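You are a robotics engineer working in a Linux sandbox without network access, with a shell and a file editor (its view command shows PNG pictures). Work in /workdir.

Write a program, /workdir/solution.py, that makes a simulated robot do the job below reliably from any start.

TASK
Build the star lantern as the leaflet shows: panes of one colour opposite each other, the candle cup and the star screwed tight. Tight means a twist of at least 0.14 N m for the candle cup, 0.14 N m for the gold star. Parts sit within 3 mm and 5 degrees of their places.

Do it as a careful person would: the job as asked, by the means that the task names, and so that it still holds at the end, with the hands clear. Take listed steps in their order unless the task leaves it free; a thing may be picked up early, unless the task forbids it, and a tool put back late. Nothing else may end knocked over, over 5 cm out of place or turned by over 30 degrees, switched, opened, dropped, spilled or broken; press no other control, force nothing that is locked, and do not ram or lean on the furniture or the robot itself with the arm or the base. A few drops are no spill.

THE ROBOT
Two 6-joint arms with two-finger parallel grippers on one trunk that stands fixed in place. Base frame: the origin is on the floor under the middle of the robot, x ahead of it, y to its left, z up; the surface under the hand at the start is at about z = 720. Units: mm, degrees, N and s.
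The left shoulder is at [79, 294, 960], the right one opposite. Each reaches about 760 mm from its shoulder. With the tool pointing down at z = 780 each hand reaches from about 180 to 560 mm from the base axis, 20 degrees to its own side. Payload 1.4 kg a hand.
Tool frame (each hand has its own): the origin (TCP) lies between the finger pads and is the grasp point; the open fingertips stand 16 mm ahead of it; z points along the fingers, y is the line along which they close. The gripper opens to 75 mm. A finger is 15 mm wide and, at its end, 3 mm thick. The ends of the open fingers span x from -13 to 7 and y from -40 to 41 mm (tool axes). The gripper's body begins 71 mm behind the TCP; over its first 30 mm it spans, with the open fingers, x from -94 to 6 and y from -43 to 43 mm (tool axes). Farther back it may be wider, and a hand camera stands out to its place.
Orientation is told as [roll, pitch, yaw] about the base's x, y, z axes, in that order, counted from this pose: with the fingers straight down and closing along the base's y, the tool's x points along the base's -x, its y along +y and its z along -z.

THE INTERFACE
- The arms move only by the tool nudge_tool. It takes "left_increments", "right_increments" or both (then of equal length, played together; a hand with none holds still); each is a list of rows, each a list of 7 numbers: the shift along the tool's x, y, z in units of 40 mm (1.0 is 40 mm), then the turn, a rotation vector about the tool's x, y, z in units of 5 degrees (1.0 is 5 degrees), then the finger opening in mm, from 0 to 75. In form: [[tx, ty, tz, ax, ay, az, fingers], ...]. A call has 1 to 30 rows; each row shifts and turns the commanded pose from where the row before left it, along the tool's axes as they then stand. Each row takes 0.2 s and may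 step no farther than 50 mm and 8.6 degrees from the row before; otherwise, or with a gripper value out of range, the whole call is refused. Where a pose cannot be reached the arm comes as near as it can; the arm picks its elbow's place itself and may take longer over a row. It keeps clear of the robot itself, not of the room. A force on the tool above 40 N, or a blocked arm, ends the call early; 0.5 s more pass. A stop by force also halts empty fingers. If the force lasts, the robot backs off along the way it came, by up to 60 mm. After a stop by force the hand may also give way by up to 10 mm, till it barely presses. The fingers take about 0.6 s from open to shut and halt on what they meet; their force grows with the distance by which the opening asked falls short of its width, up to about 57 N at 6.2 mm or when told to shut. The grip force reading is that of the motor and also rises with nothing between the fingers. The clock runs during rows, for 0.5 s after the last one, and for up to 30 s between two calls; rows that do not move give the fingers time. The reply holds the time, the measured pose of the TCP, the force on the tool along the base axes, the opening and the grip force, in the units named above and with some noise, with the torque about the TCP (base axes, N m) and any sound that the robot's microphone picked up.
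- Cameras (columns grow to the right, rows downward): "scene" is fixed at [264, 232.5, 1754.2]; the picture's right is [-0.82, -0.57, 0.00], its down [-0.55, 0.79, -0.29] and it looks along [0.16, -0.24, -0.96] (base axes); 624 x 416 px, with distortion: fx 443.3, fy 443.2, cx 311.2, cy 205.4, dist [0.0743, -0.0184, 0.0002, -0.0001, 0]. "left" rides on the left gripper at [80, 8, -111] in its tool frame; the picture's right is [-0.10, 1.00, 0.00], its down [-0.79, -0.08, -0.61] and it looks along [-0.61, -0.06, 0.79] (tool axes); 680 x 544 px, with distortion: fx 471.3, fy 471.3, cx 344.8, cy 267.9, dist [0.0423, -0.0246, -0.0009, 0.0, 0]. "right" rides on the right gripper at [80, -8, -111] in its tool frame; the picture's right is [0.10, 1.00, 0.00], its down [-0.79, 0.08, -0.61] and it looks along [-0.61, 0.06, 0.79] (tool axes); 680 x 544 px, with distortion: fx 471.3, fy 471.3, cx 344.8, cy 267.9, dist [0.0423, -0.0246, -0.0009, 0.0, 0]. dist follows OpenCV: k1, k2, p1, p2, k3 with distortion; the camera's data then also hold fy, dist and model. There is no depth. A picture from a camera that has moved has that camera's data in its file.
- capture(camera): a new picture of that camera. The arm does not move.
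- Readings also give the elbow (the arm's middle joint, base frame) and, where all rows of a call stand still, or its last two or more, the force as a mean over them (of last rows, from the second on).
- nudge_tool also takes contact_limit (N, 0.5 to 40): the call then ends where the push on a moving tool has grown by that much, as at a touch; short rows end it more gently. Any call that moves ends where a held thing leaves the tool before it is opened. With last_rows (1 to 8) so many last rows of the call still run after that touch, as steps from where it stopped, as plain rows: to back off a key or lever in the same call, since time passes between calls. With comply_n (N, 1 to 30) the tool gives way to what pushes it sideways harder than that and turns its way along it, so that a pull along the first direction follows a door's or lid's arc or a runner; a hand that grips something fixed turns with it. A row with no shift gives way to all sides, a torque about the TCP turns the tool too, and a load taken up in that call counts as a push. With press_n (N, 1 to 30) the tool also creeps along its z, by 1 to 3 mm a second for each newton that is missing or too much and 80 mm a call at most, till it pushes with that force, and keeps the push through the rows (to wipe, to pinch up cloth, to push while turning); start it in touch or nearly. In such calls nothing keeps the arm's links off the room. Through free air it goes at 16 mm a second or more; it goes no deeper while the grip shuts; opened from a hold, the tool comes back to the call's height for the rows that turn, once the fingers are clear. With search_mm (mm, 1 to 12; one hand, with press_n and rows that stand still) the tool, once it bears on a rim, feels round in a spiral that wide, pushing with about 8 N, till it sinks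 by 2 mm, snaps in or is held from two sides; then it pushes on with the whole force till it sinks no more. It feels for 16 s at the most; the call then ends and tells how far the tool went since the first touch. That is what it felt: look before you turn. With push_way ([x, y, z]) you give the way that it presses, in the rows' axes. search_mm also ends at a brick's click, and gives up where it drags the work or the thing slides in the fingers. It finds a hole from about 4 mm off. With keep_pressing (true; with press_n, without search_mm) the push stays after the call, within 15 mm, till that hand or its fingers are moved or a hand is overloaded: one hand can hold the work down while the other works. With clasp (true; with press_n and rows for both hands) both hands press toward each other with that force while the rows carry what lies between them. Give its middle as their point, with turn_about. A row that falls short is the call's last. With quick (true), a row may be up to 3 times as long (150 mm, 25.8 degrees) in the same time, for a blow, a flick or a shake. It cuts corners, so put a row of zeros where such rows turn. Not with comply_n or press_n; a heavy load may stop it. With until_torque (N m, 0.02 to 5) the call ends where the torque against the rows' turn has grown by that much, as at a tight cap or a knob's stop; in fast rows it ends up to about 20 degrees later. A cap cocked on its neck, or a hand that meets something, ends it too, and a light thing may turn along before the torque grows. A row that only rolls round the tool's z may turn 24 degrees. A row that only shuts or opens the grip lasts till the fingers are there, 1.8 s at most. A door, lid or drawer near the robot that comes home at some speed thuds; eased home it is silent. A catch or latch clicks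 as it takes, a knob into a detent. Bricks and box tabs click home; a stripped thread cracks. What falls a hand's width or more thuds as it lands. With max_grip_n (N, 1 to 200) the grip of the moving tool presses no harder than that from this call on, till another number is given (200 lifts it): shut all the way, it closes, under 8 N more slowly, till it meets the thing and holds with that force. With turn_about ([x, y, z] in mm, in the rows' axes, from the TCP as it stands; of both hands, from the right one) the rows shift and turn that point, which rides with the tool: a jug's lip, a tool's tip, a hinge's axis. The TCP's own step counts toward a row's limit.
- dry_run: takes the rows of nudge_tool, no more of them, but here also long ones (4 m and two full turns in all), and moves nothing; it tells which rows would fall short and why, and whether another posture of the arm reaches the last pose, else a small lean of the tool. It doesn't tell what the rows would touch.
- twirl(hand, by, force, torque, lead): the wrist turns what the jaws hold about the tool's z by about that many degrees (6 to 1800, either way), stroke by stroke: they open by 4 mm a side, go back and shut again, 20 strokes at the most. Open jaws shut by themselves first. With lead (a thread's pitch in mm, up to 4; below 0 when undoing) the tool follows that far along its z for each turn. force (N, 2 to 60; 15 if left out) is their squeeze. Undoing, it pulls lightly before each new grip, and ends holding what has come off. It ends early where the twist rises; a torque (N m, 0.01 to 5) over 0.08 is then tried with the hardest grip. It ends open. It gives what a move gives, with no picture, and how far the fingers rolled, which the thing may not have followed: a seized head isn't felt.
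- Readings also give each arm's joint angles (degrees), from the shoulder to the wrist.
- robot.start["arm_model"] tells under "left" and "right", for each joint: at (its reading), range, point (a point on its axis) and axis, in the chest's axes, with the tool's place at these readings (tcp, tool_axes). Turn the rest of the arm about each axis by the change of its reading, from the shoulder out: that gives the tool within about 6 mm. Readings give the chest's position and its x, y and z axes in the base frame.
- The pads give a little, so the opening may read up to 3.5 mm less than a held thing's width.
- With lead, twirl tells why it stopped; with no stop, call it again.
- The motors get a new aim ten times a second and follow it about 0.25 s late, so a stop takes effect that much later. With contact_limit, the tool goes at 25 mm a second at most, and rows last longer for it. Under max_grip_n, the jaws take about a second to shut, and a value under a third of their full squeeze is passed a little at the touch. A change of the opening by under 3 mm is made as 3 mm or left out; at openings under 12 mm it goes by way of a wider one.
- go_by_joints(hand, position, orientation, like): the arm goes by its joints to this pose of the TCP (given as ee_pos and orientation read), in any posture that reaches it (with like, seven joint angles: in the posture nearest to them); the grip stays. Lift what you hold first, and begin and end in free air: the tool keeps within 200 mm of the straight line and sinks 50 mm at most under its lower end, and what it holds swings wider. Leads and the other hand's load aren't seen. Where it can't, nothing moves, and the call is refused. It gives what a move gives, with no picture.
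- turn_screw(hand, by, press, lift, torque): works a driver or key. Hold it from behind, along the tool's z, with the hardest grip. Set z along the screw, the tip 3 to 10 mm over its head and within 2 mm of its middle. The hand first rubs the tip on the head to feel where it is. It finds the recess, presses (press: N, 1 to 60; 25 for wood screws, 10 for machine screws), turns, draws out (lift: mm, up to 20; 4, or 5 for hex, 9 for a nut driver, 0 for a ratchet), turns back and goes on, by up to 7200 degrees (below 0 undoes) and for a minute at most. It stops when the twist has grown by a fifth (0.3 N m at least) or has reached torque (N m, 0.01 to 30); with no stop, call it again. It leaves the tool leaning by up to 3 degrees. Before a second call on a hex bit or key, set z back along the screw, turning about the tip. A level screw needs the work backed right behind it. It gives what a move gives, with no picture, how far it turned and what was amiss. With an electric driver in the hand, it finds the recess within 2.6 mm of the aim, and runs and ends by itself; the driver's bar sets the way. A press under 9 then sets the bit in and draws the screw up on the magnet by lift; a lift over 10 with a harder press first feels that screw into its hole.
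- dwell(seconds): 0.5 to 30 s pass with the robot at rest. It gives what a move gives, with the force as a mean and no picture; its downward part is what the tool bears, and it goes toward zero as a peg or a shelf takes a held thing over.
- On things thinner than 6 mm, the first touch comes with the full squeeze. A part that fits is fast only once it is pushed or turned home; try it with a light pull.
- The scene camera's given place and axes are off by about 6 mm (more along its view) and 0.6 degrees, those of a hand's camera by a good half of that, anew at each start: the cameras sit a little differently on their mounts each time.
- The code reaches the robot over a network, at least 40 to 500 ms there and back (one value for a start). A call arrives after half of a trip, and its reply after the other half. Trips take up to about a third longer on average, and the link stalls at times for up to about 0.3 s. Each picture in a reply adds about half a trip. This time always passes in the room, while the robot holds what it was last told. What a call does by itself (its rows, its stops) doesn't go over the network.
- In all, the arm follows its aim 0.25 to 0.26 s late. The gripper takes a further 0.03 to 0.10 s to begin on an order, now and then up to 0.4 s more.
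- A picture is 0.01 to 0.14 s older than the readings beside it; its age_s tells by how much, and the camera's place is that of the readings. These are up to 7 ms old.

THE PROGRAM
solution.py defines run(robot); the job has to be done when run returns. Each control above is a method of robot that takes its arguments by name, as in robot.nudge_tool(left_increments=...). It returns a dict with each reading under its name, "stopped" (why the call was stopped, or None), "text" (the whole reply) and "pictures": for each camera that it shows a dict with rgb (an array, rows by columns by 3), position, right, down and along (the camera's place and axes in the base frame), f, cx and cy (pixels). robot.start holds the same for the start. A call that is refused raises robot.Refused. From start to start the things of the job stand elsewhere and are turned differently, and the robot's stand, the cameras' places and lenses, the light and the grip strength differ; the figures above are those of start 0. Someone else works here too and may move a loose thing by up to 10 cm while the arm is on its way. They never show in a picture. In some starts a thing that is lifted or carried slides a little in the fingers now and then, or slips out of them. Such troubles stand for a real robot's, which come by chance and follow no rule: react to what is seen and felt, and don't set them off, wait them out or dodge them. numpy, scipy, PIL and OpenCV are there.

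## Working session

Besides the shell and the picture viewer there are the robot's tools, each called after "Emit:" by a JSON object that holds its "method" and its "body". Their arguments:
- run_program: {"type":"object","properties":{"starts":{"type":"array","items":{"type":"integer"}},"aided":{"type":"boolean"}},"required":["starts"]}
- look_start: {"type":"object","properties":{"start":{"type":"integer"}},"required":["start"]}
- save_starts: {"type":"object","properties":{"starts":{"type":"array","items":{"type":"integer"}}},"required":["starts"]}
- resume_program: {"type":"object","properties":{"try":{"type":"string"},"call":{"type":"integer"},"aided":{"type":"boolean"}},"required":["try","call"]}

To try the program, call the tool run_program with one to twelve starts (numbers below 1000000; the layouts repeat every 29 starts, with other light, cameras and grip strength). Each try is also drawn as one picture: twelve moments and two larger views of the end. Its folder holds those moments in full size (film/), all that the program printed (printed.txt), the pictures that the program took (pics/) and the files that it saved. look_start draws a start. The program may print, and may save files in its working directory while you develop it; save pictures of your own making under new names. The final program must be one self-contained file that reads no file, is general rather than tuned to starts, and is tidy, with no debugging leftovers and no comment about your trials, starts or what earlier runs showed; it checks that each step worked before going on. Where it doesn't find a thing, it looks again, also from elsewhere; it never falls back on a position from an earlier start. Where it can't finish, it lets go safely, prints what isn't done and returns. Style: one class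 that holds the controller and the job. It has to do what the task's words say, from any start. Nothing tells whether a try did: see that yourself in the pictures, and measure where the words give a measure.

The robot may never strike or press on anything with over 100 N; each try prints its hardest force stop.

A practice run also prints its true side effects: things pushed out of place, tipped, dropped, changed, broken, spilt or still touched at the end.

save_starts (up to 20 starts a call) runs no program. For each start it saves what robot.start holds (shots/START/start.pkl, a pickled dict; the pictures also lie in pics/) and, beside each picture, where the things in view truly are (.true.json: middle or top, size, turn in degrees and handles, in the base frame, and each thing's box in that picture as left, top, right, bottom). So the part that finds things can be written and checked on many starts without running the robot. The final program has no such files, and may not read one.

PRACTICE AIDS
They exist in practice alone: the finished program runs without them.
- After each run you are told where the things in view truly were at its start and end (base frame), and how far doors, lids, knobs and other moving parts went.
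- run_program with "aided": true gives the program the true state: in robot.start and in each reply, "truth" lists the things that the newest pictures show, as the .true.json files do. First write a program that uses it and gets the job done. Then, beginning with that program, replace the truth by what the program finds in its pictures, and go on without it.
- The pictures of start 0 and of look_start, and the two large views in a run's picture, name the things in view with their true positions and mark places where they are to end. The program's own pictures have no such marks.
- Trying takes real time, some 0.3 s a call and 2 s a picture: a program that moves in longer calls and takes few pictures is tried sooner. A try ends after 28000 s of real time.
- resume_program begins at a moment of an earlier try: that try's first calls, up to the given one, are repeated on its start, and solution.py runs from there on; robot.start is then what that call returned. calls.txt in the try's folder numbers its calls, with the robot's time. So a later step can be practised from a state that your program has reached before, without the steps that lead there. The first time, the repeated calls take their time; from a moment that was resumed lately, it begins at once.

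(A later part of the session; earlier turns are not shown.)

```bash
cd /workdir; cat src/b0_init* src/b_arm* src/b_plan* src/f_steps*
```

```text
class Setback(Exception):
    """A step has gone wrong and has to be begun again."""


class LanternBuilder:
    """Drives the robot through the steps of the leaflet."""

    def __init__(self, robot):
        self.robot = robot
        self.random = np.random.default_rng(0)
        self.arms = [self.arm_of('left', 1), self.arm_of('right', -1)]
        self.things, self.greys, self.unrest = [], {}, 0
        self.board = self.base = self.scene_pose = None
        self.read(robot.start)
        for arm in self.arms:
            self.find_mount(arm, self.view_of(robot.start['pictures'][arm.name], arm.name))

    def arm_of(self, name, side):
        points = np.array(self.robot.start['arm_model'][name]['point']) + self.robot.start['chest position']
        return Record(name=name, side=side, foot=np.r_[points[0, :2], points[1, 2]], joints=np.zeros(6), motors=np.zeros(6),
                      home=np.array([38.0 * side, -12, 14, -28, 0, 0]), opening=75, squeeze=15, held=None, grasp=None,
                      grasp_doubt=None, aimed=None, soon=[], stop=None, adrift=False,
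                      errors=np.zeros(30), doubt=np.diag(ARM_DOUBT ** 2), mount=None, mount_score=-1, lens=None,
                      wear=np.ones(6), bias=np.zeros(6), kick=np.tile([1.4, 1.15, 1.15, 1.1, 1.2, 1.15], (2, 1)))

    def add(self, kind, where=None):
        part = Record(kind=kind, shape=SHAPES[kind], colour=getattr(SHAPES[kind], 'colour', None), pose=where, guess=where,
                      spread=spread(1, 1), firm=where is not None, origin=where, seat=None, riders=[], carrier=None,
                      gap=4 * (kind in THREADED), missed=False)
        self.things.append(part)
        return part

    # ---------------------------------------------------------------- where the arms truly are

    def loads(self, arm, joints):
        """The hand's weight on each joint, scaled to about one."""
        frames = self.links(arm, joints)
        middle = frames[4] @ (-35, 0, -110, 1)
        levers = [np.cross(frames[n, ..., :3, axis], (middle - frames[n, ..., 3])[..., :3])[..., 2] / -scale
                  for n, axis, scale in ((0, 1, 450), (1, 1, 300), (2, 1, 120), (3, 0, 70), (3, 2, 12))]
        return np.stack([0 * levers[0]] + levers, -1)

    def skew(self, arm, joints):
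        """By how much the joints truly stand off their readings, as far as the pictures have shown."""
        load = self.loads(arm, joints)
        _, offset, sag, play, free = arm.errors.reshape(5, 6)
        return offset + sag * load + play * np.tanh(5 * load) + free

    @staticmethod
    def stand(arm):
        return moved(pose(arm.foot), arm.errors[:6]) @ pose(-arm.foot)

    def true_links(self, arm, joints=None):
        joints = arm.joints if joints is None else joints
        return self.stand(arm) @ self.links(arm, joints + self.skew(arm, joints))

    def tool(self, arm, joints=None):
        return self.true_links(arm, joints)[-1]

    def reach(self, arm, tools):
        """The joint readings at which the true tool has these poses; NaN where it cannot."""
        true = self.backward(arm, inverse(self.stand(arm)) @ tools)
        joints, near = true.copy(), ((true > LOWEST - 8) & (true < HIGHEST + 8)).all(-1)
        joints[near] -= self.skew(arm, true[near] - self.skew(arm, true[near]))
        return np.where(((joints > LOWEST) & (joints < HIGHEST)).all(-1, keepdims=True), joints, np.nan)

    def error_map(self, arm, point):
        """How each of the arm's errors shifts and turns a point that rides on the tool."""
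        jacobian, load = self.jacobian(arm, arm.joints, point), self.loads(arm, arm.joints)
        stand = np.eye(6)
        stand[:3, 3:] = np.radians(np.cross(np.eye(3), point - arm.foot)).T
        return np.c_[stand, jacobian, jacobian * load, jacobian * np.tanh(5 * load), jacobian]

    def learn(self, arm, view):
        """Takes a hand camera's fitted pose into the estimate of its arm's errors."""
        gain = arm.doubt @ self.error_map(arm, view.guess[:3, 3]).T @ np.linalg.inv(view.spread)
        arm.errors = arm.errors + gain @ difference(view.pose, view.guess)
        kept = np.linalg.inv(np.linalg.inv(view.spread) + np.linalg.inv(9 * view.doubt))
        arm.doubt = arm.doubt - gain @ (view.spread - kept) @ gain.T
        self.carry_along(arm)

    def carry_along(self, arm):
        if arm.held:
            arm.held.pose = self.tool(arm) @ arm.grasp

    def read(self, reply):
        """Takes over the readings of a reply. The tool's pose refines the coarser joint readings.

        A link trails its motor by its backlash, but a brisk step throws it ahead.
        """
        self.reply = reply
        for arm in self.arms:
            read = np.array(reply[arm.name + '_joint angles'])[[0, 1, 3, 4, 5, 6]]
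            joints = (read - (0, 0, 90, 90, 90, 0)) * (-arm.side, 1, 1, 1, arm.side, arm.side)
            axes = Rotation.from_euler('xyz', reply[arm.name + '_orientation'], degrees=True).as_matrix() @ DOWN
            tool, scale = pose(reply[arm.name + '_ee_pos'], axes), np.array([3, 3, 3, 1, 1, 1.0])
            jacobian = self.jacobian(arm, joints, tool[:3, 3]) / scale[:, None]
            miss = difference(tool, self.forward(arm, joints)) / scale
            joints = joints + np.linalg.solve(jacobian.T @ jacobian + np.eye(6), jacobian.T @ miss)
            step, arm.motors = joints - arm.motors, joints
            joints = np.where(np.abs(step) > THROW, joints + np.sign(step) * BACKLASH,
                              np.clip(arm.joints, joints - BACKLASH, joints + BACKLASH))
            fade = np.r_[np.ones(24), np.exp(-np.abs(joints - arm.joints) / 8)]
            arm.errors = arm.errors * fade
            arm.doubt = arm.doubt * np.outer(fade, fade) + np.diag((1 - fade ** 2) * ARM_DOUBT ** 2)
            arm.joints, arm.width = joints, reply[arm.name + '_gripper_width']
            self.carry_along(arm)

    # ---------------------------------------------------------------- moving against joint friction

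    def band(self, arm, joints):
        """How far each joint's aim has to lie off the middle of its friction band to keep it moving."""
        return arm.wear * (FRICTION + LOAD_FRICTION * np.abs(self.loads(arm, joints)))

    def resting(self, arm, joints):
        """The aim that keeps joints in the middle of their friction band, under the weight of the hand and its part."""
        aim = joints - SAG * self.loads(arm, joints) - arm.bias
        if arm.held:
            middle = placed(self.forward(arm, joints) @ arm.grasp, arm.held.shape.middle * Z)
            aim = aim + self.lean(arm, joints, HANDLING[arm.held.kind].weight * Z, middle)
        return aim

    def anchor(self, arm):
        """Gives the arm an absolute aim where it stands, as the sum of many steps does not stay true."""
        for rise in (0, 2):
            arm.aimed = np.clip(self.resting(arm, arm.joints) - (0, rise, 0, 0, 0, 0), LOWEST, HIGHEST)
            tool = self.forward(arm, arm.aimed)
            angles = Rotation.from_matrix(tool[:3, :3] @ DOWN).as_euler('xyz', degrees=True)
            try:
                self.read(self.robot.go_by_joints(hand=arm.name, position=tool[:3, 3].tolist(), orientation=angles.tolist()))
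                arm.adrift = False
                return
            except self.robot.Refused:
                continue
        arm.aimed, arm.adrift = arm.joints, True

    def play(self, arm, aims, **options):
        """Sends joint aims, one a row. Tells whether they all ran."""
        rows = []
        for aim in aims:
            for count in range(1, 9):
                tools = self.forward(arm, np.linspace(arm.aimed, aim, count + 1))
                steps = np.array([difference(step, np.eye(4)) for step in inverse(tools[:-1]) @ tools[1:]])
                if (np.linalg.norm(steps.reshape(-1, 2, 3), axis=2) < (49, 8.4)).all():
                    break
            rows += [[*(step[:3] / 40).tolist(), *(step[3:] / 5).tolist(), float(arm.opening)] for step in steps]
            arm.aimed = aim
        for chunk in np.array_split(rows, -(-len(rows) // 30)):
            self.read(self.robot.nudge_tool(**{arm.name + '_increments': chunk.tolist()}, max_grip_n=arm.squeeze, **options))
            if self.reply['stopped']:
                arm.stop = self.reply['stopped']
                self.anchor(arm)
                return False
        return True

    def lean(self, arm, joints, force, point):
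        """How far the aims must lie beyond the joints for a point on the tool to bear on something with a force."""
        return np.degrees(self.jacobian(arm, joints, point)[:3].T @ force) / STIFFNESS

    def follow(self, arm, path, speed=1.0, learn=True, push=None, **options):
        """Runs along a joint path, with each joint's aim ahead of it by its friction, or keeping up a push."""
        path = np.array(path)
        tools, turns = self.forward(arm, path), np.diff(path, axis=0)
        lengths = np.maximum(np.linalg.norm(np.diff(tools[:, :3, 3], axis=0), axis=1) / 28, np.abs(turns).max(1) / 5)
        marks = np.r_[0, np.cumsum(lengths + 1e-6)]
        share = np.linspace(0, 1, int(1.4 * marks[-1] / speed) + 3)
        share = marks[-1] * share ** 2 * (3 - 2 * share)
        postures = np.array([np.interp(share, marks, column) for column in path.T]).T
        ways, steps = np.zeros(6), np.diff(postures, axis=0)
        aims = []
        for posture, step in zip(postures[1:], steps):
            ways = np.where(np.abs(step) > 0.15 / len(steps), np.sign(step), ways)
            lean = self.lean(arm, posture, *push) if push else 0
            aims.append(self.resting(arm, posture) + ways * self.band(arm, posture) + lean)
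        done = self.play(arm, aims + [aims[-1], aims[-1] if push else self.resting(arm, path[-1])], **options)
        if done and learn:
            short = (path[-1] - arm.joints) * ways * (np.abs(steps[-3:].sum(0)) > 0.4) / self.band(arm, path[-1])
            arm.wear = np.clip(arm.wear + np.clip(0.15 * short, -0.05, 0.05), 0.6, 1.6)
        return done

    def trim(self, arm, goal, point, weights, tries=10):
        """Taps single joints with short pulses until the weighted miss of a point on the tool is below one."""
        choices = np.array(list(itertools.product((0, 1), repeat=6)), float)[1:]
        jacobian = weights @ self.jacobian(arm, goal, point)
        effect, band = (jacobian ** 2).sum(0), self.band(arm, goal)
        for attempt in range(tries):
            miss = jacobian @ (goal - arm.joints)
            if miss @ miss < 1 + 0.2 * max(attempt - 3, 0):
                return True
            used = jacobian * choices[:, None]
            normal = used.transpose(0, 2, 1) @ used + np.diag(0.1 * effect + 1e-3)
            steps = np.linalg.solve(normal, (miss @ used)[..., None])[..., 0]
            scatter = choices * band * 0.1 + 0.3 * np.abs(steps)
            step = steps[(((miss - steps @ jacobian.T) ** 2).sum(1) + scatter ** 2 @ effect).argmin()]
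            ways, before = np.sign(step), arm.joints
            side = (ways > 0).astype(int), np.arange(6)
            pulse = self.resting(arm, before) + ways * arm.kick[side] * band + 1.2 * step
            if not self.play(arm, [pulse, pulse, self.resting(arm, before + step)]):
                return False
            gone = (arm.joints - before) * ways
            change = 0.5 * (np.abs(step) - gone) / band + 0.07 * (gone < 0.04)
            arm.kick[side] += np.abs(ways) * np.clip(change, -0.25, 0.25)
            arm.kick = np.clip(arm.kick, 0.5, 2.2)
            strayed = (gone <= 0) & (np.abs(arm.joints - before) > 0.25)
            arm.bias = np.clip(arm.bias + strayed * np.sign(arm.joints - before) * 0.5 * band, -2 * band, 2 * band)
        return np.linalg.norm(jacobian @ (goal - arm.joints)) < 1

    def relax(self, arm):
        """Lets the arm rest where it stands, without pushing."""
        self.play(arm, [self.resting(arm, arm.joints)] * 2)

    def fingers(self, arm, opening, squeeze=None):
        """Sets the opening, or shuts the fingers with a given force."""
        arm.opening, arm.squeeze = min(opening, 75), squeeze or arm.squeeze
        self.play(arm, [arm.aimed] * (3 if opening == 0 else 1))

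    # ---------------------------------------------------------------- keeping clear

    def arm_bodies(self, arm, blur, joints=None, opening=None):
        frames = self.true_links(arm, joints)
        half = (arm.width if opening is None else opening) / 2
        return ([Record(shape=form, pose=frames[n], blur=blur) for n, form in LINK_SHAPES.items()]
                + [Record(shape=form, pose=frames[4] @ pose(sign * half * Y), blur=blur / 2)
                   for sign, form in FINGERS.items()])

    def other(self, arm):
        return self.arms[arm is self.arms[0]]

    def obstacles(self, arm, ignore=(), partner=True):
        """The solids that an arm has to avoid."""
        surroundings = [Record(shape=SURROUNDINGS, pose=self.board.pose)]
        return self.known([arm.held, *ignore]) + surroundings + (self.arm_bodies(self.other(arm), 12) if partner else [])

    @staticmethod
    def room(points, radii, bodies):
        """For each row of balls, the least distance to each of the bodies' solids, up to 30."""
        planes, boxes = solids_of(bodies)
        grown = np.concatenate([np.full(len(body.shape.boxes), getattr(body, 'blur', 0)) for body in bodies])[:, None]
        low, high = (boxes.min(1) - grown).astype(np.float32), (boxes.max(1) + grown).astype(np.float32)
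        near = np.flatnonzero((low < points.max((0, 1)) + 70).all(1) & (high > points.min((0, 1)) - 70).all(1))
        rough = points.astype(np.float32)[..., None]
        apart = sum(np.maximum(np.maximum(low[near, n] - rough[:, :, n], rough[:, :, n] - high[near, n]), 0) ** 2
                    for n in range(3))
        row, ball, solid = np.nonzero(apart < ((radii + 30) ** 2)[:, None])
        boxed, solid = np.sqrt(apart[row, ball, solid]), near[solid]
        beyond = (np.einsum('nkd,nd->nk', planes[solid, :, :3], points[row, ball]) - planes[solid, :, 3]).max(1, initial=-99)
        least = np.full((len(points), len(planes)), 30.0)
        np.minimum.at(least, (row, solid), np.where(boxed > 0, np.maximum(beyond, boxed), beyond) - radii[ball])
        return least

    def gaps(self, arm, postures, bodies, opening=None, load=None):
        """How far the arm, with its load (points in the tool's frame), stays from each solid and from the trunk."""
        finger = FINGER_BALLS + (0, (arm.width if opening is None else opening) / 2, 0, 0)
        groups = [*LINK_BALLS.items(), (4, finger), (4, finger * (1, -1, 1, 1))]
        if load is not None:
            groups.append((4, np.c_[load, np.zeros(len(load))]))
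        radii, least = np.concatenate([balls[:, 3] for _, balls in groups]), []
        for chunk in np.array_split(postures, len(postures) // 40 + 1):
            frames = self.true_links(arm, chunk)
            points = np.concatenate([balls[:, :3] @ frames[n, :, :3, :3].transpose(0, 2, 1) + frames[n, :, None, :3, 3]
                                     for n, balls in groups], 1)
            trunk = (np.hypot(points[..., 0], np.maximum(np.abs(points[..., 1]) - 330, 0)) - radii - 150
                     + np.maximum(points[..., 2] - radii - 1020, 0))
            least.append(np.c_[self.room(points, radii, bodies), trunk.min(1)])
        return np.concatenate(least)

    def clearance(self, arm, postures, bodies, opening=None, load=None):
        return self.gaps(arm, postures, bodies, opening, load).min(1)

    @staticmethod
    def load_of(arm):
        return placed(arm.grasp, arm.held.shape.cloud) if arm.held else None

    def route(self, arm, goal, margin=16):
        """A joint path to a posture that keeps clear of everything, or None."""
        bodies, load = self.obstacles(arm), self.load_of(arm)
        ends = np.array([arm.joints, goal])
        at_ends, weights = self.gaps(arm, ends, bodies, load=load), np.array([9, 9, 7, 4, 3, 2])
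        if at_ends[1].min() < -2:
            return None
        at_ends = np.minimum(at_ends, at_ends.min(1, keepdims=True).clip(7))

        def free(postures):
            away = np.linalg.norm((postures[:, None] - ends) * weights, axis=2)
            needed = np.minimum(margin, (at_ends - 1.5 + 0.15 * away[..., None]).min(1))
            needed[:, -1] = at_ends[:, -1].min() - 4
            fine = (self.gaps(arm, postures, bodies, load=load) >= needed).all(1)
            if arm.held:
                fine &= self.over_table(self.tool(arm, postures)[:, :3, 3]) | (away.min(1) < 80)
            return fine

        nodes, known, upward = ends, {}, np.array([0, -1, 0.25, 0.6, 0, 0])
        risen = self.reach(arm, np.concatenate([lifted(self.tool(arm, ends), height) for height in (20, 45, 90, 150, 220)]))
        for scatter in (0, 0.15, 0.5, 1, 1, 1.5, 2):
            if scatter:
                first, second = (self.random.choice(nodes[:20], 30) for _ in range(2))
                extra = first + self.random.random((30, 1)) * (second - first) + self.random.uniform(0, 20, (30, 1)) * upward
                extra = extra + scatter * self.random.normal(0, (8, 6, 10, 12, 12, 12), (30, 6))
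            else:
                extra = np.concatenate([ends + rise * upward for rise in (7, 14, 22, 32)] + [risen[self.leeway(risen) > 0]])
            extra = np.clip(extra, LOWEST, HIGHEST)
            nodes = np.r_[nodes, extra[free(extra)]]
            costs = np.linalg.norm((nodes[:, None] - nodes) * weights, axis=2) + 40
            for _ in range(70):
                for pair, fine in known.items():
                    costs[pair] = costs[pair[::-1]] = costs[pair] * fine
                before, chain = dijkstra(costs, indices=1, return_predecessors=True)[1], [0]
                while before[chain[-1]] >= 0:
                    chain.append(before[chain[-1]])
                if len(chain) == 1:
                    break
                for a, b in zip(chain, chain[1:]):
                    if (a, b) not in known:
                        known[a, b] = free(np.linspace(nodes[a], nodes[b], int(costs[a, b] / 18) + 1)).all()
                    if not known[a, b]:
                        break
                else:
                    return nodes[chain]
        return None

    def over_table(self, points):
        local = placed(inverse(self.board.pose), points)
        return (local[..., 0] > -262) & (np.abs(local[..., 1]) < 470)

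    def travel(self, arm, goal, path=None):
        """Takes the arm to a posture through free air. If the other arm is in the way, that one gives way."""
        other = self.other(arm)
        if np.isnan(goal).any():
            raise Setback(f'a goal of the {arm.name} arm is out of reach')
        if self.clearance(arm, goal[None], self.arm_bodies(other, 12), load=self.load_of(arm))[0] < 15:
            self.travel(other, other.home)
        for _ in range(3):
            self.anchor(arm)
            path = self.route(arm, goal) if path is None else path
            if path is None and not other.held and np.abs(other.joints - other.home).max() > 5:
                self.travel(other, other.home)
                path = self.route(arm, goal)
            for margin in (7, 7, 3):
                path = self.route(arm, goal, margin) if path is None else path
            if path is None:
                raise Setback(f'no free way for the {arm.name} arm')
            done = self.follow(arm, np.concatenate([np.linspace(a, b, 8) for a, b in zip(path, path[1:])]))
            self.check_hold(arm)
            if done and not arm.adrift and np.abs(arm.joints - goal).max() < 3:
                return
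            path = None
        raise Setback(f'the {arm.name} arm does not get to its goal')

    @staticmethod
    def leeway(postures):
        """How many degrees the joints have to their limits; negative out of reach."""
        return np.nan_to_num(np.minimum(postures - LOWEST, HIGHEST - postures).min(-1), nan=-1)

    def straight(self, arm, start, end, count=8):
        """The postures along a straight move of the tool; NaN where it leaves the reach."""
        change = difference(end, start)
        return self.reach(arm, np.array([moved(start, share * change) for share in np.linspace(0, 1, count)]))

    def slide(self, arm, goal, speed=0.4, push=None):
        """Moves the tool straight to a pose, as far as it can reach."""
        path = self.straight(arm, self.tool(arm), goal, 12)
        path = [arm.joints, *path[1:][np.isfinite(path[1:]).all(1)]]
        done = len(path) > 1 and self.follow(arm, path, speed, False, push)
        self.check_hold(arm)
        return done

    # ---------------------------------------------------------------- the job

    def make_sure(self, parts):
        """Gives the part that is in a hand, or else those of some parts that are still spare, each of them found."""
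        spare = [arm.held for arm in self.arms if arm.held] or [part for part in parts if part.seat is None]
        for part in spare:
            if part.pose is None or not (part.firm or self.inspect(part)):
                self.locate(part)
        return [part for part in spare if self.on_lantern(part)] or spare

    def fetch(self, plan):
        """Gets the part of a plan into the hand, and sets it down again if the plan is a detour."""
        arm, part = plan.arm, plan.part
        part.pose = part.pose @ plan.taken
        if arm.held:
            arm.grasp = arm.grasp @ plan.taken
        else:
            self.take(arm, part, plan.grip)
        if plan.place is not None:
            self.set_down(arm, plan.place)

    def install(self, parts, seat, supports=()):
        """Puts one of some parts on a seat, by way of the board if it has to be gripped anew. Gives that part."""
        for _ in range(4):
            plan = self.plan(self.make_sure(parts), self.base.pose @ seat)
            self.fetch(plan)
            if plan.place is None:
                self.fit_in(plan.arm, seat, plan, supports)
                return plan.part
        raise Setback(f'no grip on the {parts[0].kind} suits its seat')

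    def screw_on(self, part, supports):
        if part.seat is None:
            self.install([part], SEATS[part.kind], supports)
        self.screw(part, supports)

    def lay_ready(self, part):
        plan = self.plan_ahead(self.make_sure([part])[0])
        if plan:
            self.fetch(plan)
        self.put_back()

    def post_at(self, turn):
        """The post in a corner of the base. It is put there if there is none, and looked at anew if a picture has missed it."""
        seat = spun(turn) @ SEATS['post']
        for post in self.posts:
            if post.seat is not None and np.linalg.norm((post.seat - seat)[:2, 3]) < 10:
                if post.missed and not any(arm.held for arm in self.arms):
                    self.check_again(self.arms[int(seat[1, 3] < 0)], post, [])
                return post
        return self.install(self.posts, seat)

    def put_pane(self, colour, turn):
        posts = [self.post_at(turn + 90), self.post_at(turn + 180)]
        self.install([pane for pane in self.panes if pane.colour == colour], spun(turn) @ SEATS['pane'], posts)

    def last_look(self):
        """Makes sure that roof and star have stayed in their places."""
        for arm in self.arms:
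            self.roof.spread = self.star.spread = spread(2, 2)
            self.watch(arm, self.roof.pose[:3, 3] + 50 * Z, [self.roof, self.star], (270, 330))
        views = [self.look(arm, [self.roof, self.star]) for arm in self.arms]
        if not all(self.sits(part, part.seat, [self.frame], views) for part in (self.roof, self.star)):
            raise Setback('roof and star are not seen in their places')

    def steps(self):
        """The steps of the leaflet, each with its name."""
        posts = (('far right', 0), ('far left', 90), ('near right', -90), ('near left', 180))
        panes = (('far', 'red', -90), ('near', 'red', 90), ('left', 'green', 0), ('right', 'green', 180))
        return [
            ('finding the parts', self.survey),
            ('the candle cup', lambda: self.install([self.cup], SEATS['cup'])),
            ('screwing the cup tight', lambda: self.screw_on(self.cup, [])),
            ('the candle', lambda: self.install([self.candle], SEATS['candle'])),
            ('laying the gold star ready', lambda: self.lay_ready(self.star)),
            *[(f'the {name} post', partial(self.post_at, turn)) for name, turn in posts],
            *[(f'the {name} {colour} pane', partial(self.put_pane, colour, turn)) for name, colour, turn in panes],
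            ('the top frame', lambda: self.install([self.frame], SEATS['frame'], self.posts)),
            ('the roof', lambda: self.install([self.roof], SEATS['roof'], [self.frame])),
            ('the gold star', lambda: self.install([self.star], SEATS['star'], [self.roof])),
            ('screwing the star tight', lambda: self.screw_on(self.star, [self.roof])),
            ('the last look', self.last_look),
        ]

    def attempt(self, action):
        """Runs an action. Tells whether it went without a setback."""
        try:
            action()
            return True
        except (Setback, self.robot.Refused) as setback:
            self.report(f'Setback: {setback}')
            return False
        finally:
            for arm in self.arms:
                arm.soon = []

    @staticmethod
    def report(words):
        print(words)

    def park(self, arm):
        if np.abs(arm.joints - arm.home).max() > 3:
            self.travel(arm, arm.home)

    def go_home(self):
        """Takes the empty hands out of the way, the one that is farther from the lantern first. A full one goes if it has to."""
        arms = sorted(self.arms, key=lambda arm: -np.linalg.norm((self.tool(arm) - self.base.pose)[:2, 3]))
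        for arm in arms:
            if not arm.held and not self.attempt(partial(self.park, arm)):
                self.park(self.other(arm))
                self.park(arm)

    def put_back(self):
        """Puts a part that is in a hand down on the board or into its rack."""
        for arm in self.arms:
            if arm.held:
                take, = self.ways_to_take([arm.held])
                self.fetch(self.detour([arm.held], [take], [(take.scores, take.turns)] * 2))

    def persist(self, step):
        """Repeats a step after each setback, with choices that vary more and more. Tells whether it got done.

        After every second setback, a part that is in a hand is put back, to be gripped anew.
        """
        for number in range(10):
            self.unrest = 0.1 * number
            done = self.attempt(step)
            if self.board:
                self.attempt(self.go_home)
            if done:
                return True
            if number % 2:
                self.attempt(self.put_back)
        return False

    def give_up(self, undone):
        """Puts back what the hands hold, takes them away and says what is left to do."""
        self.persist(self.put_back)
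        for arm in self.arms:
            if arm.held and not self.attempt(partial(self.set_down, arm, arm.held.origin)) and arm.held:
                self.attempt(partial(self.let_go, arm))
        if self.board:
            self.attempt(self.go_home)
        self.report('Not done: ' + ', '.join(undone) + '.')

    def build(self):
        steps = self.steps()
        for number, (_, step) in enumerate(steps):
            if not self.persist(step):
                return self.give_up([name for name, _ in steps[number:]])
        self.report('The lantern is built.')
```

```bash
cd /workdir; cat src/c_look* src/d_survey*
```

```text
    # ---------------------------------------------------------------- looking

    def known(self, but=()):
        skipped = [id(body) for body in but]
        return [body for body in self.things if body.pose is not None and id(body) not in skipped]

    def resting_things(self, but=()):
        return self.known([arm.held for arm in self.arms] + list(but))

    def snap(self, name):
        return self.view_of(self.robot.capture(camera=name)['pictures'][name], name)

    def look_over(self):
        """A picture of the scene camera, whose pose is known once the board has been found."""
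        view = self.snap('scene')
        view.screens = [body for arm in self.arms for body in self.arm_bodies(arm, 5)]
        view.pose = view.guess = self.scene_pose if self.board else view.pose
        view.spread, view.sure = spread(0.3, 0.02), True
        return view

    def find_mount(self, arm, view):
        """Finds how the camera sits on its hand from the outline of the open fingers."""
        given = inverse(self.forward(arm, arm.joints)) @ view.pose
        lines = [(FINGER_OUTLINE + (0, arm.width / 2, 0)) * (1, sign, 1) for sign in (-1, 1)]
        fingers = Record(shape=shape([edge for line in lines for edge in zip(line, line[1:])]), pose=np.eye(4))
        own = Record(**{**vars(view), 'pose': given, 'guess': given, 'spread': spread(2.5, 0.2),
                        'screens': [Record(shape=PALM, pose=pose(-99 * Z))]})
        score = self.match(own, [fingers], own, [given @ pose(depth * Z) for depth in range(-6, 7, 2)], 26, keep=4)
        if score > arm.mount_score:
            arm.mount, arm.mount_score = own.pose if score > 0.6 else given, score
        arm.lens = {name: vars(view)[name] for name in ('size', 'focal', 'centre', 'dist')}

    def screen(self, arm, view):
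        """Tells a hand camera's view what its own fingers and the other arm hide."""
        tool = view.pose @ inverse(arm.mount)
        view.screens = [Record(shape=PALM, pose=tool, blur=2), *self.arm_bodies(self.other(arm), 4)] + [
            Record(shape=form, pose=tool @ pose(sign * arm.width / 2 * Y), blur=1.5) for sign, form in FINGERS.items()]

    def tool_doubt(self, arm, point):
        errors = self.error_map(arm, point)
        return errors @ arm.doubt @ errors.T + spread(0.4, 0.08)

    def draws(self, item, count):
        """A body's or camera's guessed pose, and others scattered as widely as the guess is doubtful."""
        changes = self.random.multivariate_normal(np.zeros(6), item.spread, count)
        return [item.guess] + [moved(item.guess, change) for change in changes]

    def place_view(self, view, marks):
        """Fits a hand camera's pose to some bodies. Tells how surprising the result is."""
        wide = np.sqrt(view.spread.diagonal()[3:].max())
        self.match(view, marks, view, self.draws(view, 4 + int(12 * wide)), 16 + 14 * wide, self.known(marks),
                   keep=2 + int(2 * wide))
        change = difference(view.pose, view.guess)
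        surprise = change @ np.linalg.solve(view.spread, change)
        view.fair = view.score > (0.45 if view.marks > 150 else 0.55) and view.marks > 20 and surprise < 20 + view.marks / 6
        return surprise

    def look(self, arm, unsure=()):
        """A picture of a hand's camera, placed by the edges of the things at rest in it.

        Things whose place is unsure are only used if the others do not suffice.
        """
        view = self.snap(arm.name)
        if arm.mount_score < 0.8 and arm.width > 60 and not arm.held:
            self.find_mount(arm, view)
        view.pose = view.guess = self.tool(arm) @ arm.mount
        view.spread = self.tool_doubt(arm, view.pose[:3, 3])
        self.screen(arm, view)
        marks = [body for body in self.resting_things(unsure) if body.firm]
        view.sure = self.place_view(view, marks) < 60 and view.score > 0.52 and view.marks > 120
        if view.sure:
            self.learn(arm, view)
            view.fair, view.guess, view.spread = True, view.pose, 9 * view.doubt + spread(0.3, 0.05)
        elif not view.fair and unsure:
            view.spread = 3 * view.spread
            self.place_view(view, marks + [body for body in unsure if body.pose is not None])
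        if not view.fair:
            view.pose = view.guess
        self.screen(arm, view)
        return view

    def stations(self, arm, point, distances):
        """Free postures from which the arm's camera sees a point above its fingers."""
        spots = [placed(arm.mount, distance * unit(Z - 0.2 * Y)) for distance in distances]
        tools = np.array([held_at(point, yaw, tilt) @ pose(-spot) for spot in spots
                          for yaw in range(-120, 121, 15) for tilt in (-25, -10, 5, 20, 32, 44, 56)])
        postures = self.reach(arm, tools)
        postures, other = postures[self.leeway(postures) > 3], self.other(arm)
        bodies = self.obstacles(arm) + [body for posture in other.soon for body in self.arm_bodies(other, 12, posture)]
        return postures[self.clearance(arm, postures, bodies, 75) > 17] if len(postures) else postures

    def insight(self, arm, posture, subjects):
        """How doubtful, measured by their slack, some bodies would remain after a picture from a posture."""
        view = Record(pose=self.tool(arm, posture) @ arm.mount, spread=spread(2, 0.5), **arm.lens)
        view.guess = view.pose
        self.screen(arm, view)
        bodies = subjects + self.known(subjects)
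        matches = [(view, body, mark[0], *self.traced(view, body, mark)[1:], np.full(len(mark[0]), 0.5))
                   for body, mark in zip(bodies, self.outlines(view, bodies, [], 14)) if len(mark[0])]
        for body in subjects:
            body.guess = body.pose
        self.solve(matches, [view, *subjects], 1, rounds=1)
        return sum(np.log(self.vagueness(body) + 0.3) for body in subjects)

    def tolerance(self, body):
        """Turns a body's error in base axes into shares of its slack. A leaning pane may lean a little more or less."""
        if body.kind not in HANDLING:
            return np.eye(6)
        slack, across = np.array(HANDLING[body.kind].slack), unit(np.cross(Z, body.pose[:3, 0]))
        if body.kind != 'pane':
            return np.diag(1 / slack) @ self.in_axes(body.pose)
        slack[3] += 8 * abs(body.pose[2, 1])
        return np.diag(1 / slack) @ self.in_axes(pose(axes=np.c_[np.cross(across, Z), across, Z]))

    def vagueness(self, body):
        return np.trace(self.tolerance(body) @ body.doubt @ self.tolerance(body).T)

    def watch(self, arm, point, subjects, distances=(170, 215, 270, 330), avoid=(), steep=0):
        """Takes an arm to where its camera will learn most about some bodies. Tells whether there was such a place."""
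        postures = self.stations(arm, point, distances)
        if len(postures) < 12:
            postures = np.r_[postures, self.stations(arm, point, (390, 450))]
        for used in avoid:
            eyes = (self.tool(arm, postures) @ arm.mount)[:, :3, 3]
            postures = postures[unit(eyes - point) @ unit(used.pose[:3, 3] - point) < 0.93]
        postures = self.random.permutation(postures)[:70]
        costs = [self.insight(arm, posture, subjects) + np.abs(posture - arm.joints).max() / 400
                 + steep * unit(point - (self.tool(arm, posture) @ arm.mount)[:3, 3])[2] for posture in postures]
        for index in np.argsort(costs)[:4]:
            path = self.route(arm, postures[index])
            if path is not None:
                self.travel(arm, postures[index], path)
                self.open_wide(arm)
                return True
        return False

    def tint(self, view, colour):
        """How well each pixel has a part's colour, judged against the grey of the board."""
        spots = placed(self.board.pose, np.mgrid[-200:120:20, -400:401:20, 0:1].reshape(3, -1).T)
        pixels = self.project(view, spots[self.visible(view, spots, self.known())]).round().astype(int)
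        if len(pixels) > 15:
            self.greys[view.name] = np.median(view.image[pixels[:, 1], pixels[:, 0]], 0)
        grey = self.greys.get(view.name, np.full(3, 170, np.float32))
        red, green, blue = np.moveaxis(np.log(view.image / grey + 0.03), -1, 0)
        warm, yellow, lit = red - green, green - blue, ramp(np.maximum(red, green), -1.8, -1.2)
        return lit * {
            'brass': lambda: ramp(yellow, 0.42, 0.65) * ramp(warm, 0.8, 0.6) * ramp(warm, -0.05, 0.05),
            'wood': lambda: ramp(warm, 0.27, 0.35) * ramp(warm, 0.7, 0.6) * ramp(yellow, 0.15, 0.25) * ramp(yellow, 0.7, 0.55),
            'red': lambda: ramp(warm - yellow, 0.2, 0.4),
            'green': lambda: ramp(warm, -0.12, -0.25),
            'wax': lambda: ramp(blue, 0.05, 0.2) * ramp(yellow, 0.2, 0.1),
            'post': lambda: ramp(yellow, 0.06, 0.12) * ramp(yellow, 0.3, 0.22) * ramp(warm, 0.22, 0.15) * ramp(red, -0.3, 0),
            'tin': lambda: ramp(warm, 0.02, 0.05) * ramp(warm, 0.3, 0.2) * ramp(yellow, 0.25, 0.15),
        }[colour]()

    def silhouette(self, view, bodies):
        mask = np.zeros(view.image.shape[:2], np.uint8)
        for body in bodies:
            for solid in body.shape.solids:
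                corners = placed(body.pose, solid)
                if ((corners - view.pose[:3, 3]) @ view.pose[:3, 2]).max() > 10:
                    cv2.fillConvexPoly(mask, cv2.convexHull(self.project(view, corners).round().astype(np.int32)), 1)
        return mask

    def stands_out(self, view, body, tint, open_ground):
        """How much more of its colour there is within a body's silhouette than around it."""
        inside = self.silhouette(view, [body])
        width = 14 * view.focal[0] / np.linalg.norm(view.pose[:3, 3] - body.pose[:3, 3])
        around = cv2.dilate(inside, np.ones((2 * int(min(width, 30)) + 1,) * 2, np.uint8)) > inside
        inside, around = (inside > 0) & open_ground, around & open_ground
        return (tint[inside].sum() - 0.7 * tint[around].sum()) / (inside.sum() + 10)

    def levels(self, point):
        """The heights of the surfaces at or just beside a point: table, board, racks, base and a frame that lies about."""
        x, y, _ = placed(inverse(self.board.pose), point)
        levels = [] if -200 < x < 110 and abs(y) < 405 else [self.board.pose[2, 3] - 9]
        for body in self.resting_things():
            if body.kind in ('board', 'base', 'frame') and body.seat is None:
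                low, high, local = body.shape.boxes.min(1), body.shape.boxes.max(1), placed(inverse(body.pose), point)
                under = ((low - 10 < local) & (local < high + 10) & (high - low > 25))[:, :2].all(1)
                levels += list(body.pose[2, 3] + high[under, 2])
        return levels

    @staticmethod
    def ways_to_rest(part, point, step, safe=False):
        """The poses in which a part may stand or lie with its middle over a point; if safe, without rolling away."""
        way = HANDLING[part.kind]
        return [pose(point + height * Z) @ spun(yaw) @ spun(tip, X) @ spun(roll) @ pose(-part.shape.middle * Z)
                for tip, roll, height in way.stances + ([] if safe else way.falls)
                for yaw in range(0, 360 if tip % 180 else 360 // len(way.turns), step)]

    def by_colour(self, view, part, starts, radius, tint):
        """Slides a part's silhouette from each starting pose over a map of its colour. Gives the poses, best first."""
        span, found = int(radius), []
        tint = np.pad(tint.astype(np.float32) - 0.4, span)
        for start in starts:
            inside = self.silhouette(view, [Record(shape=part.shape, pose=start)])
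            x, y, width, height = cv2.boundingRect(inside)
            if width:
                _, best, _, cell = cv2.minMaxLoc(cv2.matchTemplate(
                    tint[y:y + height + 2 * span, x:x + width + 2 * span],
                    inside[y:y + height, x:x + width].astype(np.float32), cv2.TM_CCORR))
                middle = placed(start, part.shape.middle * Z)
                shifted = self.at_height(view, self.project(view, middle) + cell - span, middle[2])[0]
                found.append((best, pose(shifted - middle) @ start))
        return [entry[1] for entry in sorted(found, key=lambda entry: -entry[0])]

    def settle_on(self, view, part, starts, radius, tint, open_ground):
        """Fits a part at rest from several starting poses. Gives its merit by edges and colour, and its pose."""
        others, best, candidates = self.known([part]), (0, None), []
        if part.kind == 'star':
            part.spread = spread(5, 7)
            for part.guess in self.by_colour(view, part, starts, radius, tint * open_ground)[:8]:
                candidates += self.search(view, [part], part, self.draws(part, 10), radius / 8, others, 2)
        else:
            part.spread = spread((30, 30, 0.7), (0.4, 0.4, 30))
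            for tipped in {round(start[2, 2], 2) for start in starts}:
                alike = [start for start in starts if round(start[2, 2], 2) == tipped]
                candidates += self.search(view, [part], part, alike, radius, others, 2 + len(alike) // 12, fixed=False)
        for candidate in candidates:
            part.pose = part.guess = candidate
            self.fit([view], [part], [part], others)
            colour = 0.8 if part.kind == 'roof' else self.stands_out(view, part, tint, open_ground)
            merit = part.score * (0.5 + 0.6 * np.clip(colour, -0.3, 0.8))
            best = max(best, (merit, part.pose), key=lambda entry: entry[0])
        return best

    def find(self, view, part, near=None):
        """Looks for a loose part all over a picture: near patches of its colour, by its edges."""
        part.pose = None
        tint = self.tint(view, part.colour)
        alike = [body for body in self.known([self.board]) if body.colour == part.colour or body.kind == 'roof']
        open_ground = cv2.dilate(self.silhouette(view, alike), np.ones((3, 3), np.uint8)) == 0
        cells = np.mgrid[0:view.size[1]:3, 0:view.size[0]:3][::-1].reshape(2, -1).T
        height = min(part.shape.middle, 20)
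        spots = self.at_height(view, cells, self.board.pose[2, 3] + height)
        x, y, _ = placed(inverse(self.board.pose), spots).T
        usable = (x > -268) & (x < 125) & (np.abs(y) < 430)
        if near is not None:
            usable &= np.linalg.norm(spots - near, axis=1) < 45
        cells, spots = cells[usable], spots[usable]
        shown = self.visible(view, spots, [self.board])
        cells, spots = cells[shown], spots[shown]
        if len(spots) < 50:
            return False
        scales = view.focal[0] / np.linalg.norm(spots - view.pose[:3, 3], axis=1)
        sizes, best = np.ptp(part.shape.cloud, axis=0), (0, None)
        size, blur = sizes.max(), min(sizes[0] * np.median(scales) / 4, 15)
        strength = cv2.GaussianBlur(tint * open_ground, (0, 0), blur)
        strength = (strength - 0.7 * cv2.blur(strength, (int(10 * blur),) * 2))[cells[:, 1], cells[:, 0]]
        for _ in range(5):
            peak = strength.argmax()
            if strength[peak] < 0.03 or best[0] > 0.66:
                break
            for level in self.levels(spots[peak]):
                point = self.at_height(view, cells[peak], level + height)[0] - height * Z
                starts, radius = self.ways_to_rest(part, point, 6 if size > 100 else 15), (0.3 * size + 18) * scales[peak]
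                best = max(best, self.settle_on(view, part, starts, radius, tint, open_ground), key=lambda entry: entry[0])
                part.pose = None
            strength = strength * (np.linalg.norm(spots - spots[peak], axis=1) > 0.4 * size + 12)
        part.merit, part.pose = best if best[0] > 0.36 else (0, None)
        return part.pose is not None

    def find_board(self, view):
        """Finds the board in the scene camera's picture, and corrects that camera by it."""
        board = Record(kind='board', shape=SHAPES['board'], spread=spread((200, 200, 1), (0.01, 0.01, 2)))
        base = shape(np.r_[SHAPES['board'].edges, SHAPES['base'].edges], [pillar(65, 0, 17.7)])
        both = Record(shape=base, pose=pose((600, 0, 729)), guess=pose((600, 0, 729)), spread=board.spread)
        starts = [pose((x, y, 729)) @ spun(yaw) for x in (480, 600, 720) for y in (-180, -60, 60, 180) for yaw in (-3, 0, 3)]
        self.match(view, [both], both, starts, 40)
        view.spread = spread(5, 0.4)
        self.fit([view], [both], [both, view])
        if both.score > 0.4:
            board.pose, self.scene_pose = both.pose, view.pose
            return board

    # ---------------------------------------------------------------- finding the parts

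    def survey(self):
        """Finds the board and the parts, and lets each arm find out where it truly is."""
        self.things, self.board = [], None
        for arm in self.arms:
            self.anchor(arm)
        board = self.find_board(self.look_over())
        if board is None:
            for arm in self.arms:
                self.follow(arm, [arm.joints, arm.home])
            board = self.find_board(self.look_over())
        if board is None:
            raise Setback('the board is not to be seen')
        self.board, self.base = self.add('board', board.pose), self.add('base', board.pose)
        self.posts = [self.add('post', board.pose @ socket) for socket in RACKS['post'].sockets]
        self.panes = [self.add('pane', board.pose @ socket @ spun(1.9, X)) for socket in RACKS['pane'].sockets]
        self.go_home()
        view = self.look_over()
        self.frame, self.roof, self.candle, self.cup, self.star = loose = [
            self.add(kind) for kind in ('frame', 'roof', 'candle', 'cup', 'star')]
        for part in loose:
            self.find(view, part)
        for arm in self.arms:
            self.calibrate(arm)
        self.tell_colours(view)

    def calibrate(self, arm):
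        """Looks at the board from several sides, until the arm's errors are known."""
        views = []
        for spot in [(0, 0, 0), (-90, 170 * arm.side, 0), (-40, 60 * arm.side, 0), (-60, 0, 0), (0, 0, 0)]:
            if len(views) < 3 and self.watch(arm, placed(self.board.pose, spot), [self.base], (340, 400), views):
                view = self.look(arm, [self.star])
                views += [view] * int(view.sure)
        self.travel(arm, arm.home)

    def tell_colours(self, view):
        """Sorts the panes into two red and two green ones. If a view leaves a doubt, a hand's camera looks as well."""
        grid, arm = np.mgrid[-40:41:5, -1.5:1.6:3, 10:125:5].reshape(3, -1).T, self.arms[1]
        verdicts, views = np.zeros(4), []
        for _ in range(5):
            redness = self.tint(view, 'red') - self.tint(view, 'green')
            for number, pane in enumerate(self.panes):
                points = placed(pane.pose, grid)
                pixels = self.project(view, points[self.visible(view, points, self.known())]).round().astype(int)
                verdicts[number] += redness[pixels[:, 1], pixels[:, 0]].sum() / (len(pixels) + 25)
                pane.colour = 'red' if verdicts[number] > 0 else 'green'
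            if (verdicts > 0.4).sum() == (verdicts < -0.4).sum() == 2:
                return
            self.watch(arm, np.mean([pane.pose[:3, 3] for pane in self.panes], 0) + 80 * Z, [], (300, 360), views, steep=3)
            view = self.look(arm)
            views.append(view)
        raise Setback('the colours of the panes are not to be told')

    def locate(self, part):
        """Looks for a part: from above with the arms out of the way, then with the hands' cameras."""
        self.go_home()
        for spot in [None, None, (-120, 0), (-120, -150), (-120, 150), (20, -250), (20, 250), (-230, -100), (-230, 100), (60, 0)]:
            if spot is None:
                view = self.look_over()
            else:
                arm = self.arms[int(spot[1] <= 0)]
                if not self.watch(arm, placed(self.board.pose, (*spot, 0)), [], (300, 360), steep=3):
                    continue
                view = self.look(arm)
            if self.find(view, part) and self.inspect(part):
                return
        raise Setback(f'the {part.kind} is not to be found')

    def inspect(self, part):
        """Finds out from close by just how a part rests. Tells whether it is there."""
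        believed, middle = part.pose, placed(part.pose, part.shape.middle * Z)
        for arm in sorted(self.arms, key=lambda arm: np.linalg.norm(arm.foot - middle)):
            part.pose, part.firm, part.spread = believed, False, spread(5, 10)
            if not arm.held and self.watch(arm, middle, [part], (215, 270, 330), steep=5):
                view = self.look(arm, [part])
                if part.kind != 'star' and self.confirm(view, part):
                    return True
                if self.find(view, part, middle) and self.confirm(view, part):
                    return True
        part.pose = None
        return False
```

```bash
cd /workdir; cat dev/lg.sh dev/seg.sh dev/st.py; ls runs/035_start60 runs/035_start60/ck | head -30; head -c 6000 runs/035_start60/printed.txt
```

```text
#!/bin/bash
# lg.sh RUN [pattern] : short log
grep -E "${2:-STEP|PLAN|REPORT|SEAT|STOP|SOUND|FAILED|UNSURE|CRASH|done}" /workdir/runs/$1/log.txt | sed -E 's/ +/ /g; s/\[ /[/g; s/ \]/]/g' | cut -c1-${3:-170}
#!/bin/bash
# seg.sh RUN from to [pattern] [width]
awk -F'[][ ]' -v a=$2 -v b=$3 '$2>=a && $2<=b' /workdir/runs/$1/log.txt | grep -E "${4:-.}" | grep -vE "look \w+ (sure|fair)|CHECKP" | sed -E 's/ +/ /g; s/\[ /[/g; s/ \]/]/g; s/ [0-9]+s\]/]/' | cut -c1-${5:-170}
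import sys,glob,re;sys.path.insert(0,'/workdir/dev')
from lib import *
np.set_printoptions(precision=1,suppress=True,linewidth=200,floatmode='fixed')
def state(run,n):
    run=glob.glob(f'/workdir/runs/{run}*')[0];f=max(x for x in glob.glob(run+'/ck/[0-9]*.pkl') if int(x[-8:-4])<=n) if isinstance(n,int) else f'{run}/ck/{n}.pkl'
    L=restore(Record(start=None,Refused=KeyError),f);L.offline=1;L.log=lambda *a:print(*a);return L
def near(L,arm,q=None,opening=None):
    bodies=L.obstacles(arm);g=L.gaps(arm,np.array([arm.joints if q is None else q]),bodies,opening,L.load_of(arm))[0]
    names=[getattr(b,'kind','arm/env') for b in bodies for _ in b.shape.solids]+['trunk']
    return [(names[i],round(g[i],1)) for i in np.argsort(g)[:4]]
runs/035_start60:
calls.txt
ck
film
film.png
log.txt
pics
plays.pkl
printed.txt
solution.py
v

runs/035_start60/ck:
0002.pkl
0007.pkl
0011.pkl
0014.pkl
0017.pkl
0023.pkl
0026.pkl
0029.pkl
0035.pkl
0039.pkl
0045.pkl
0049.pkl
0052.pkl
0053.pkl
0056.pkl
step0.pkl
57 Setback: the seat of the cup is out of reach
62 Setback: the seat of the cup is out of reach
62 Setback: the seat of the cup is out of reach
62 Setback: the seat of the cup is out of reach
62 Setback: the seat of the cup is out of reach
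62 Setback: the seat of the cup is out of reach
62 Setback: the seat of the cup is out of reach
62 Setback: the seat of the cup is out of reach
62 Setback: the seat of the cup is out of reach
62 Setback: the seat of the cup is out of reach
FAILED 0 the candle cup
```

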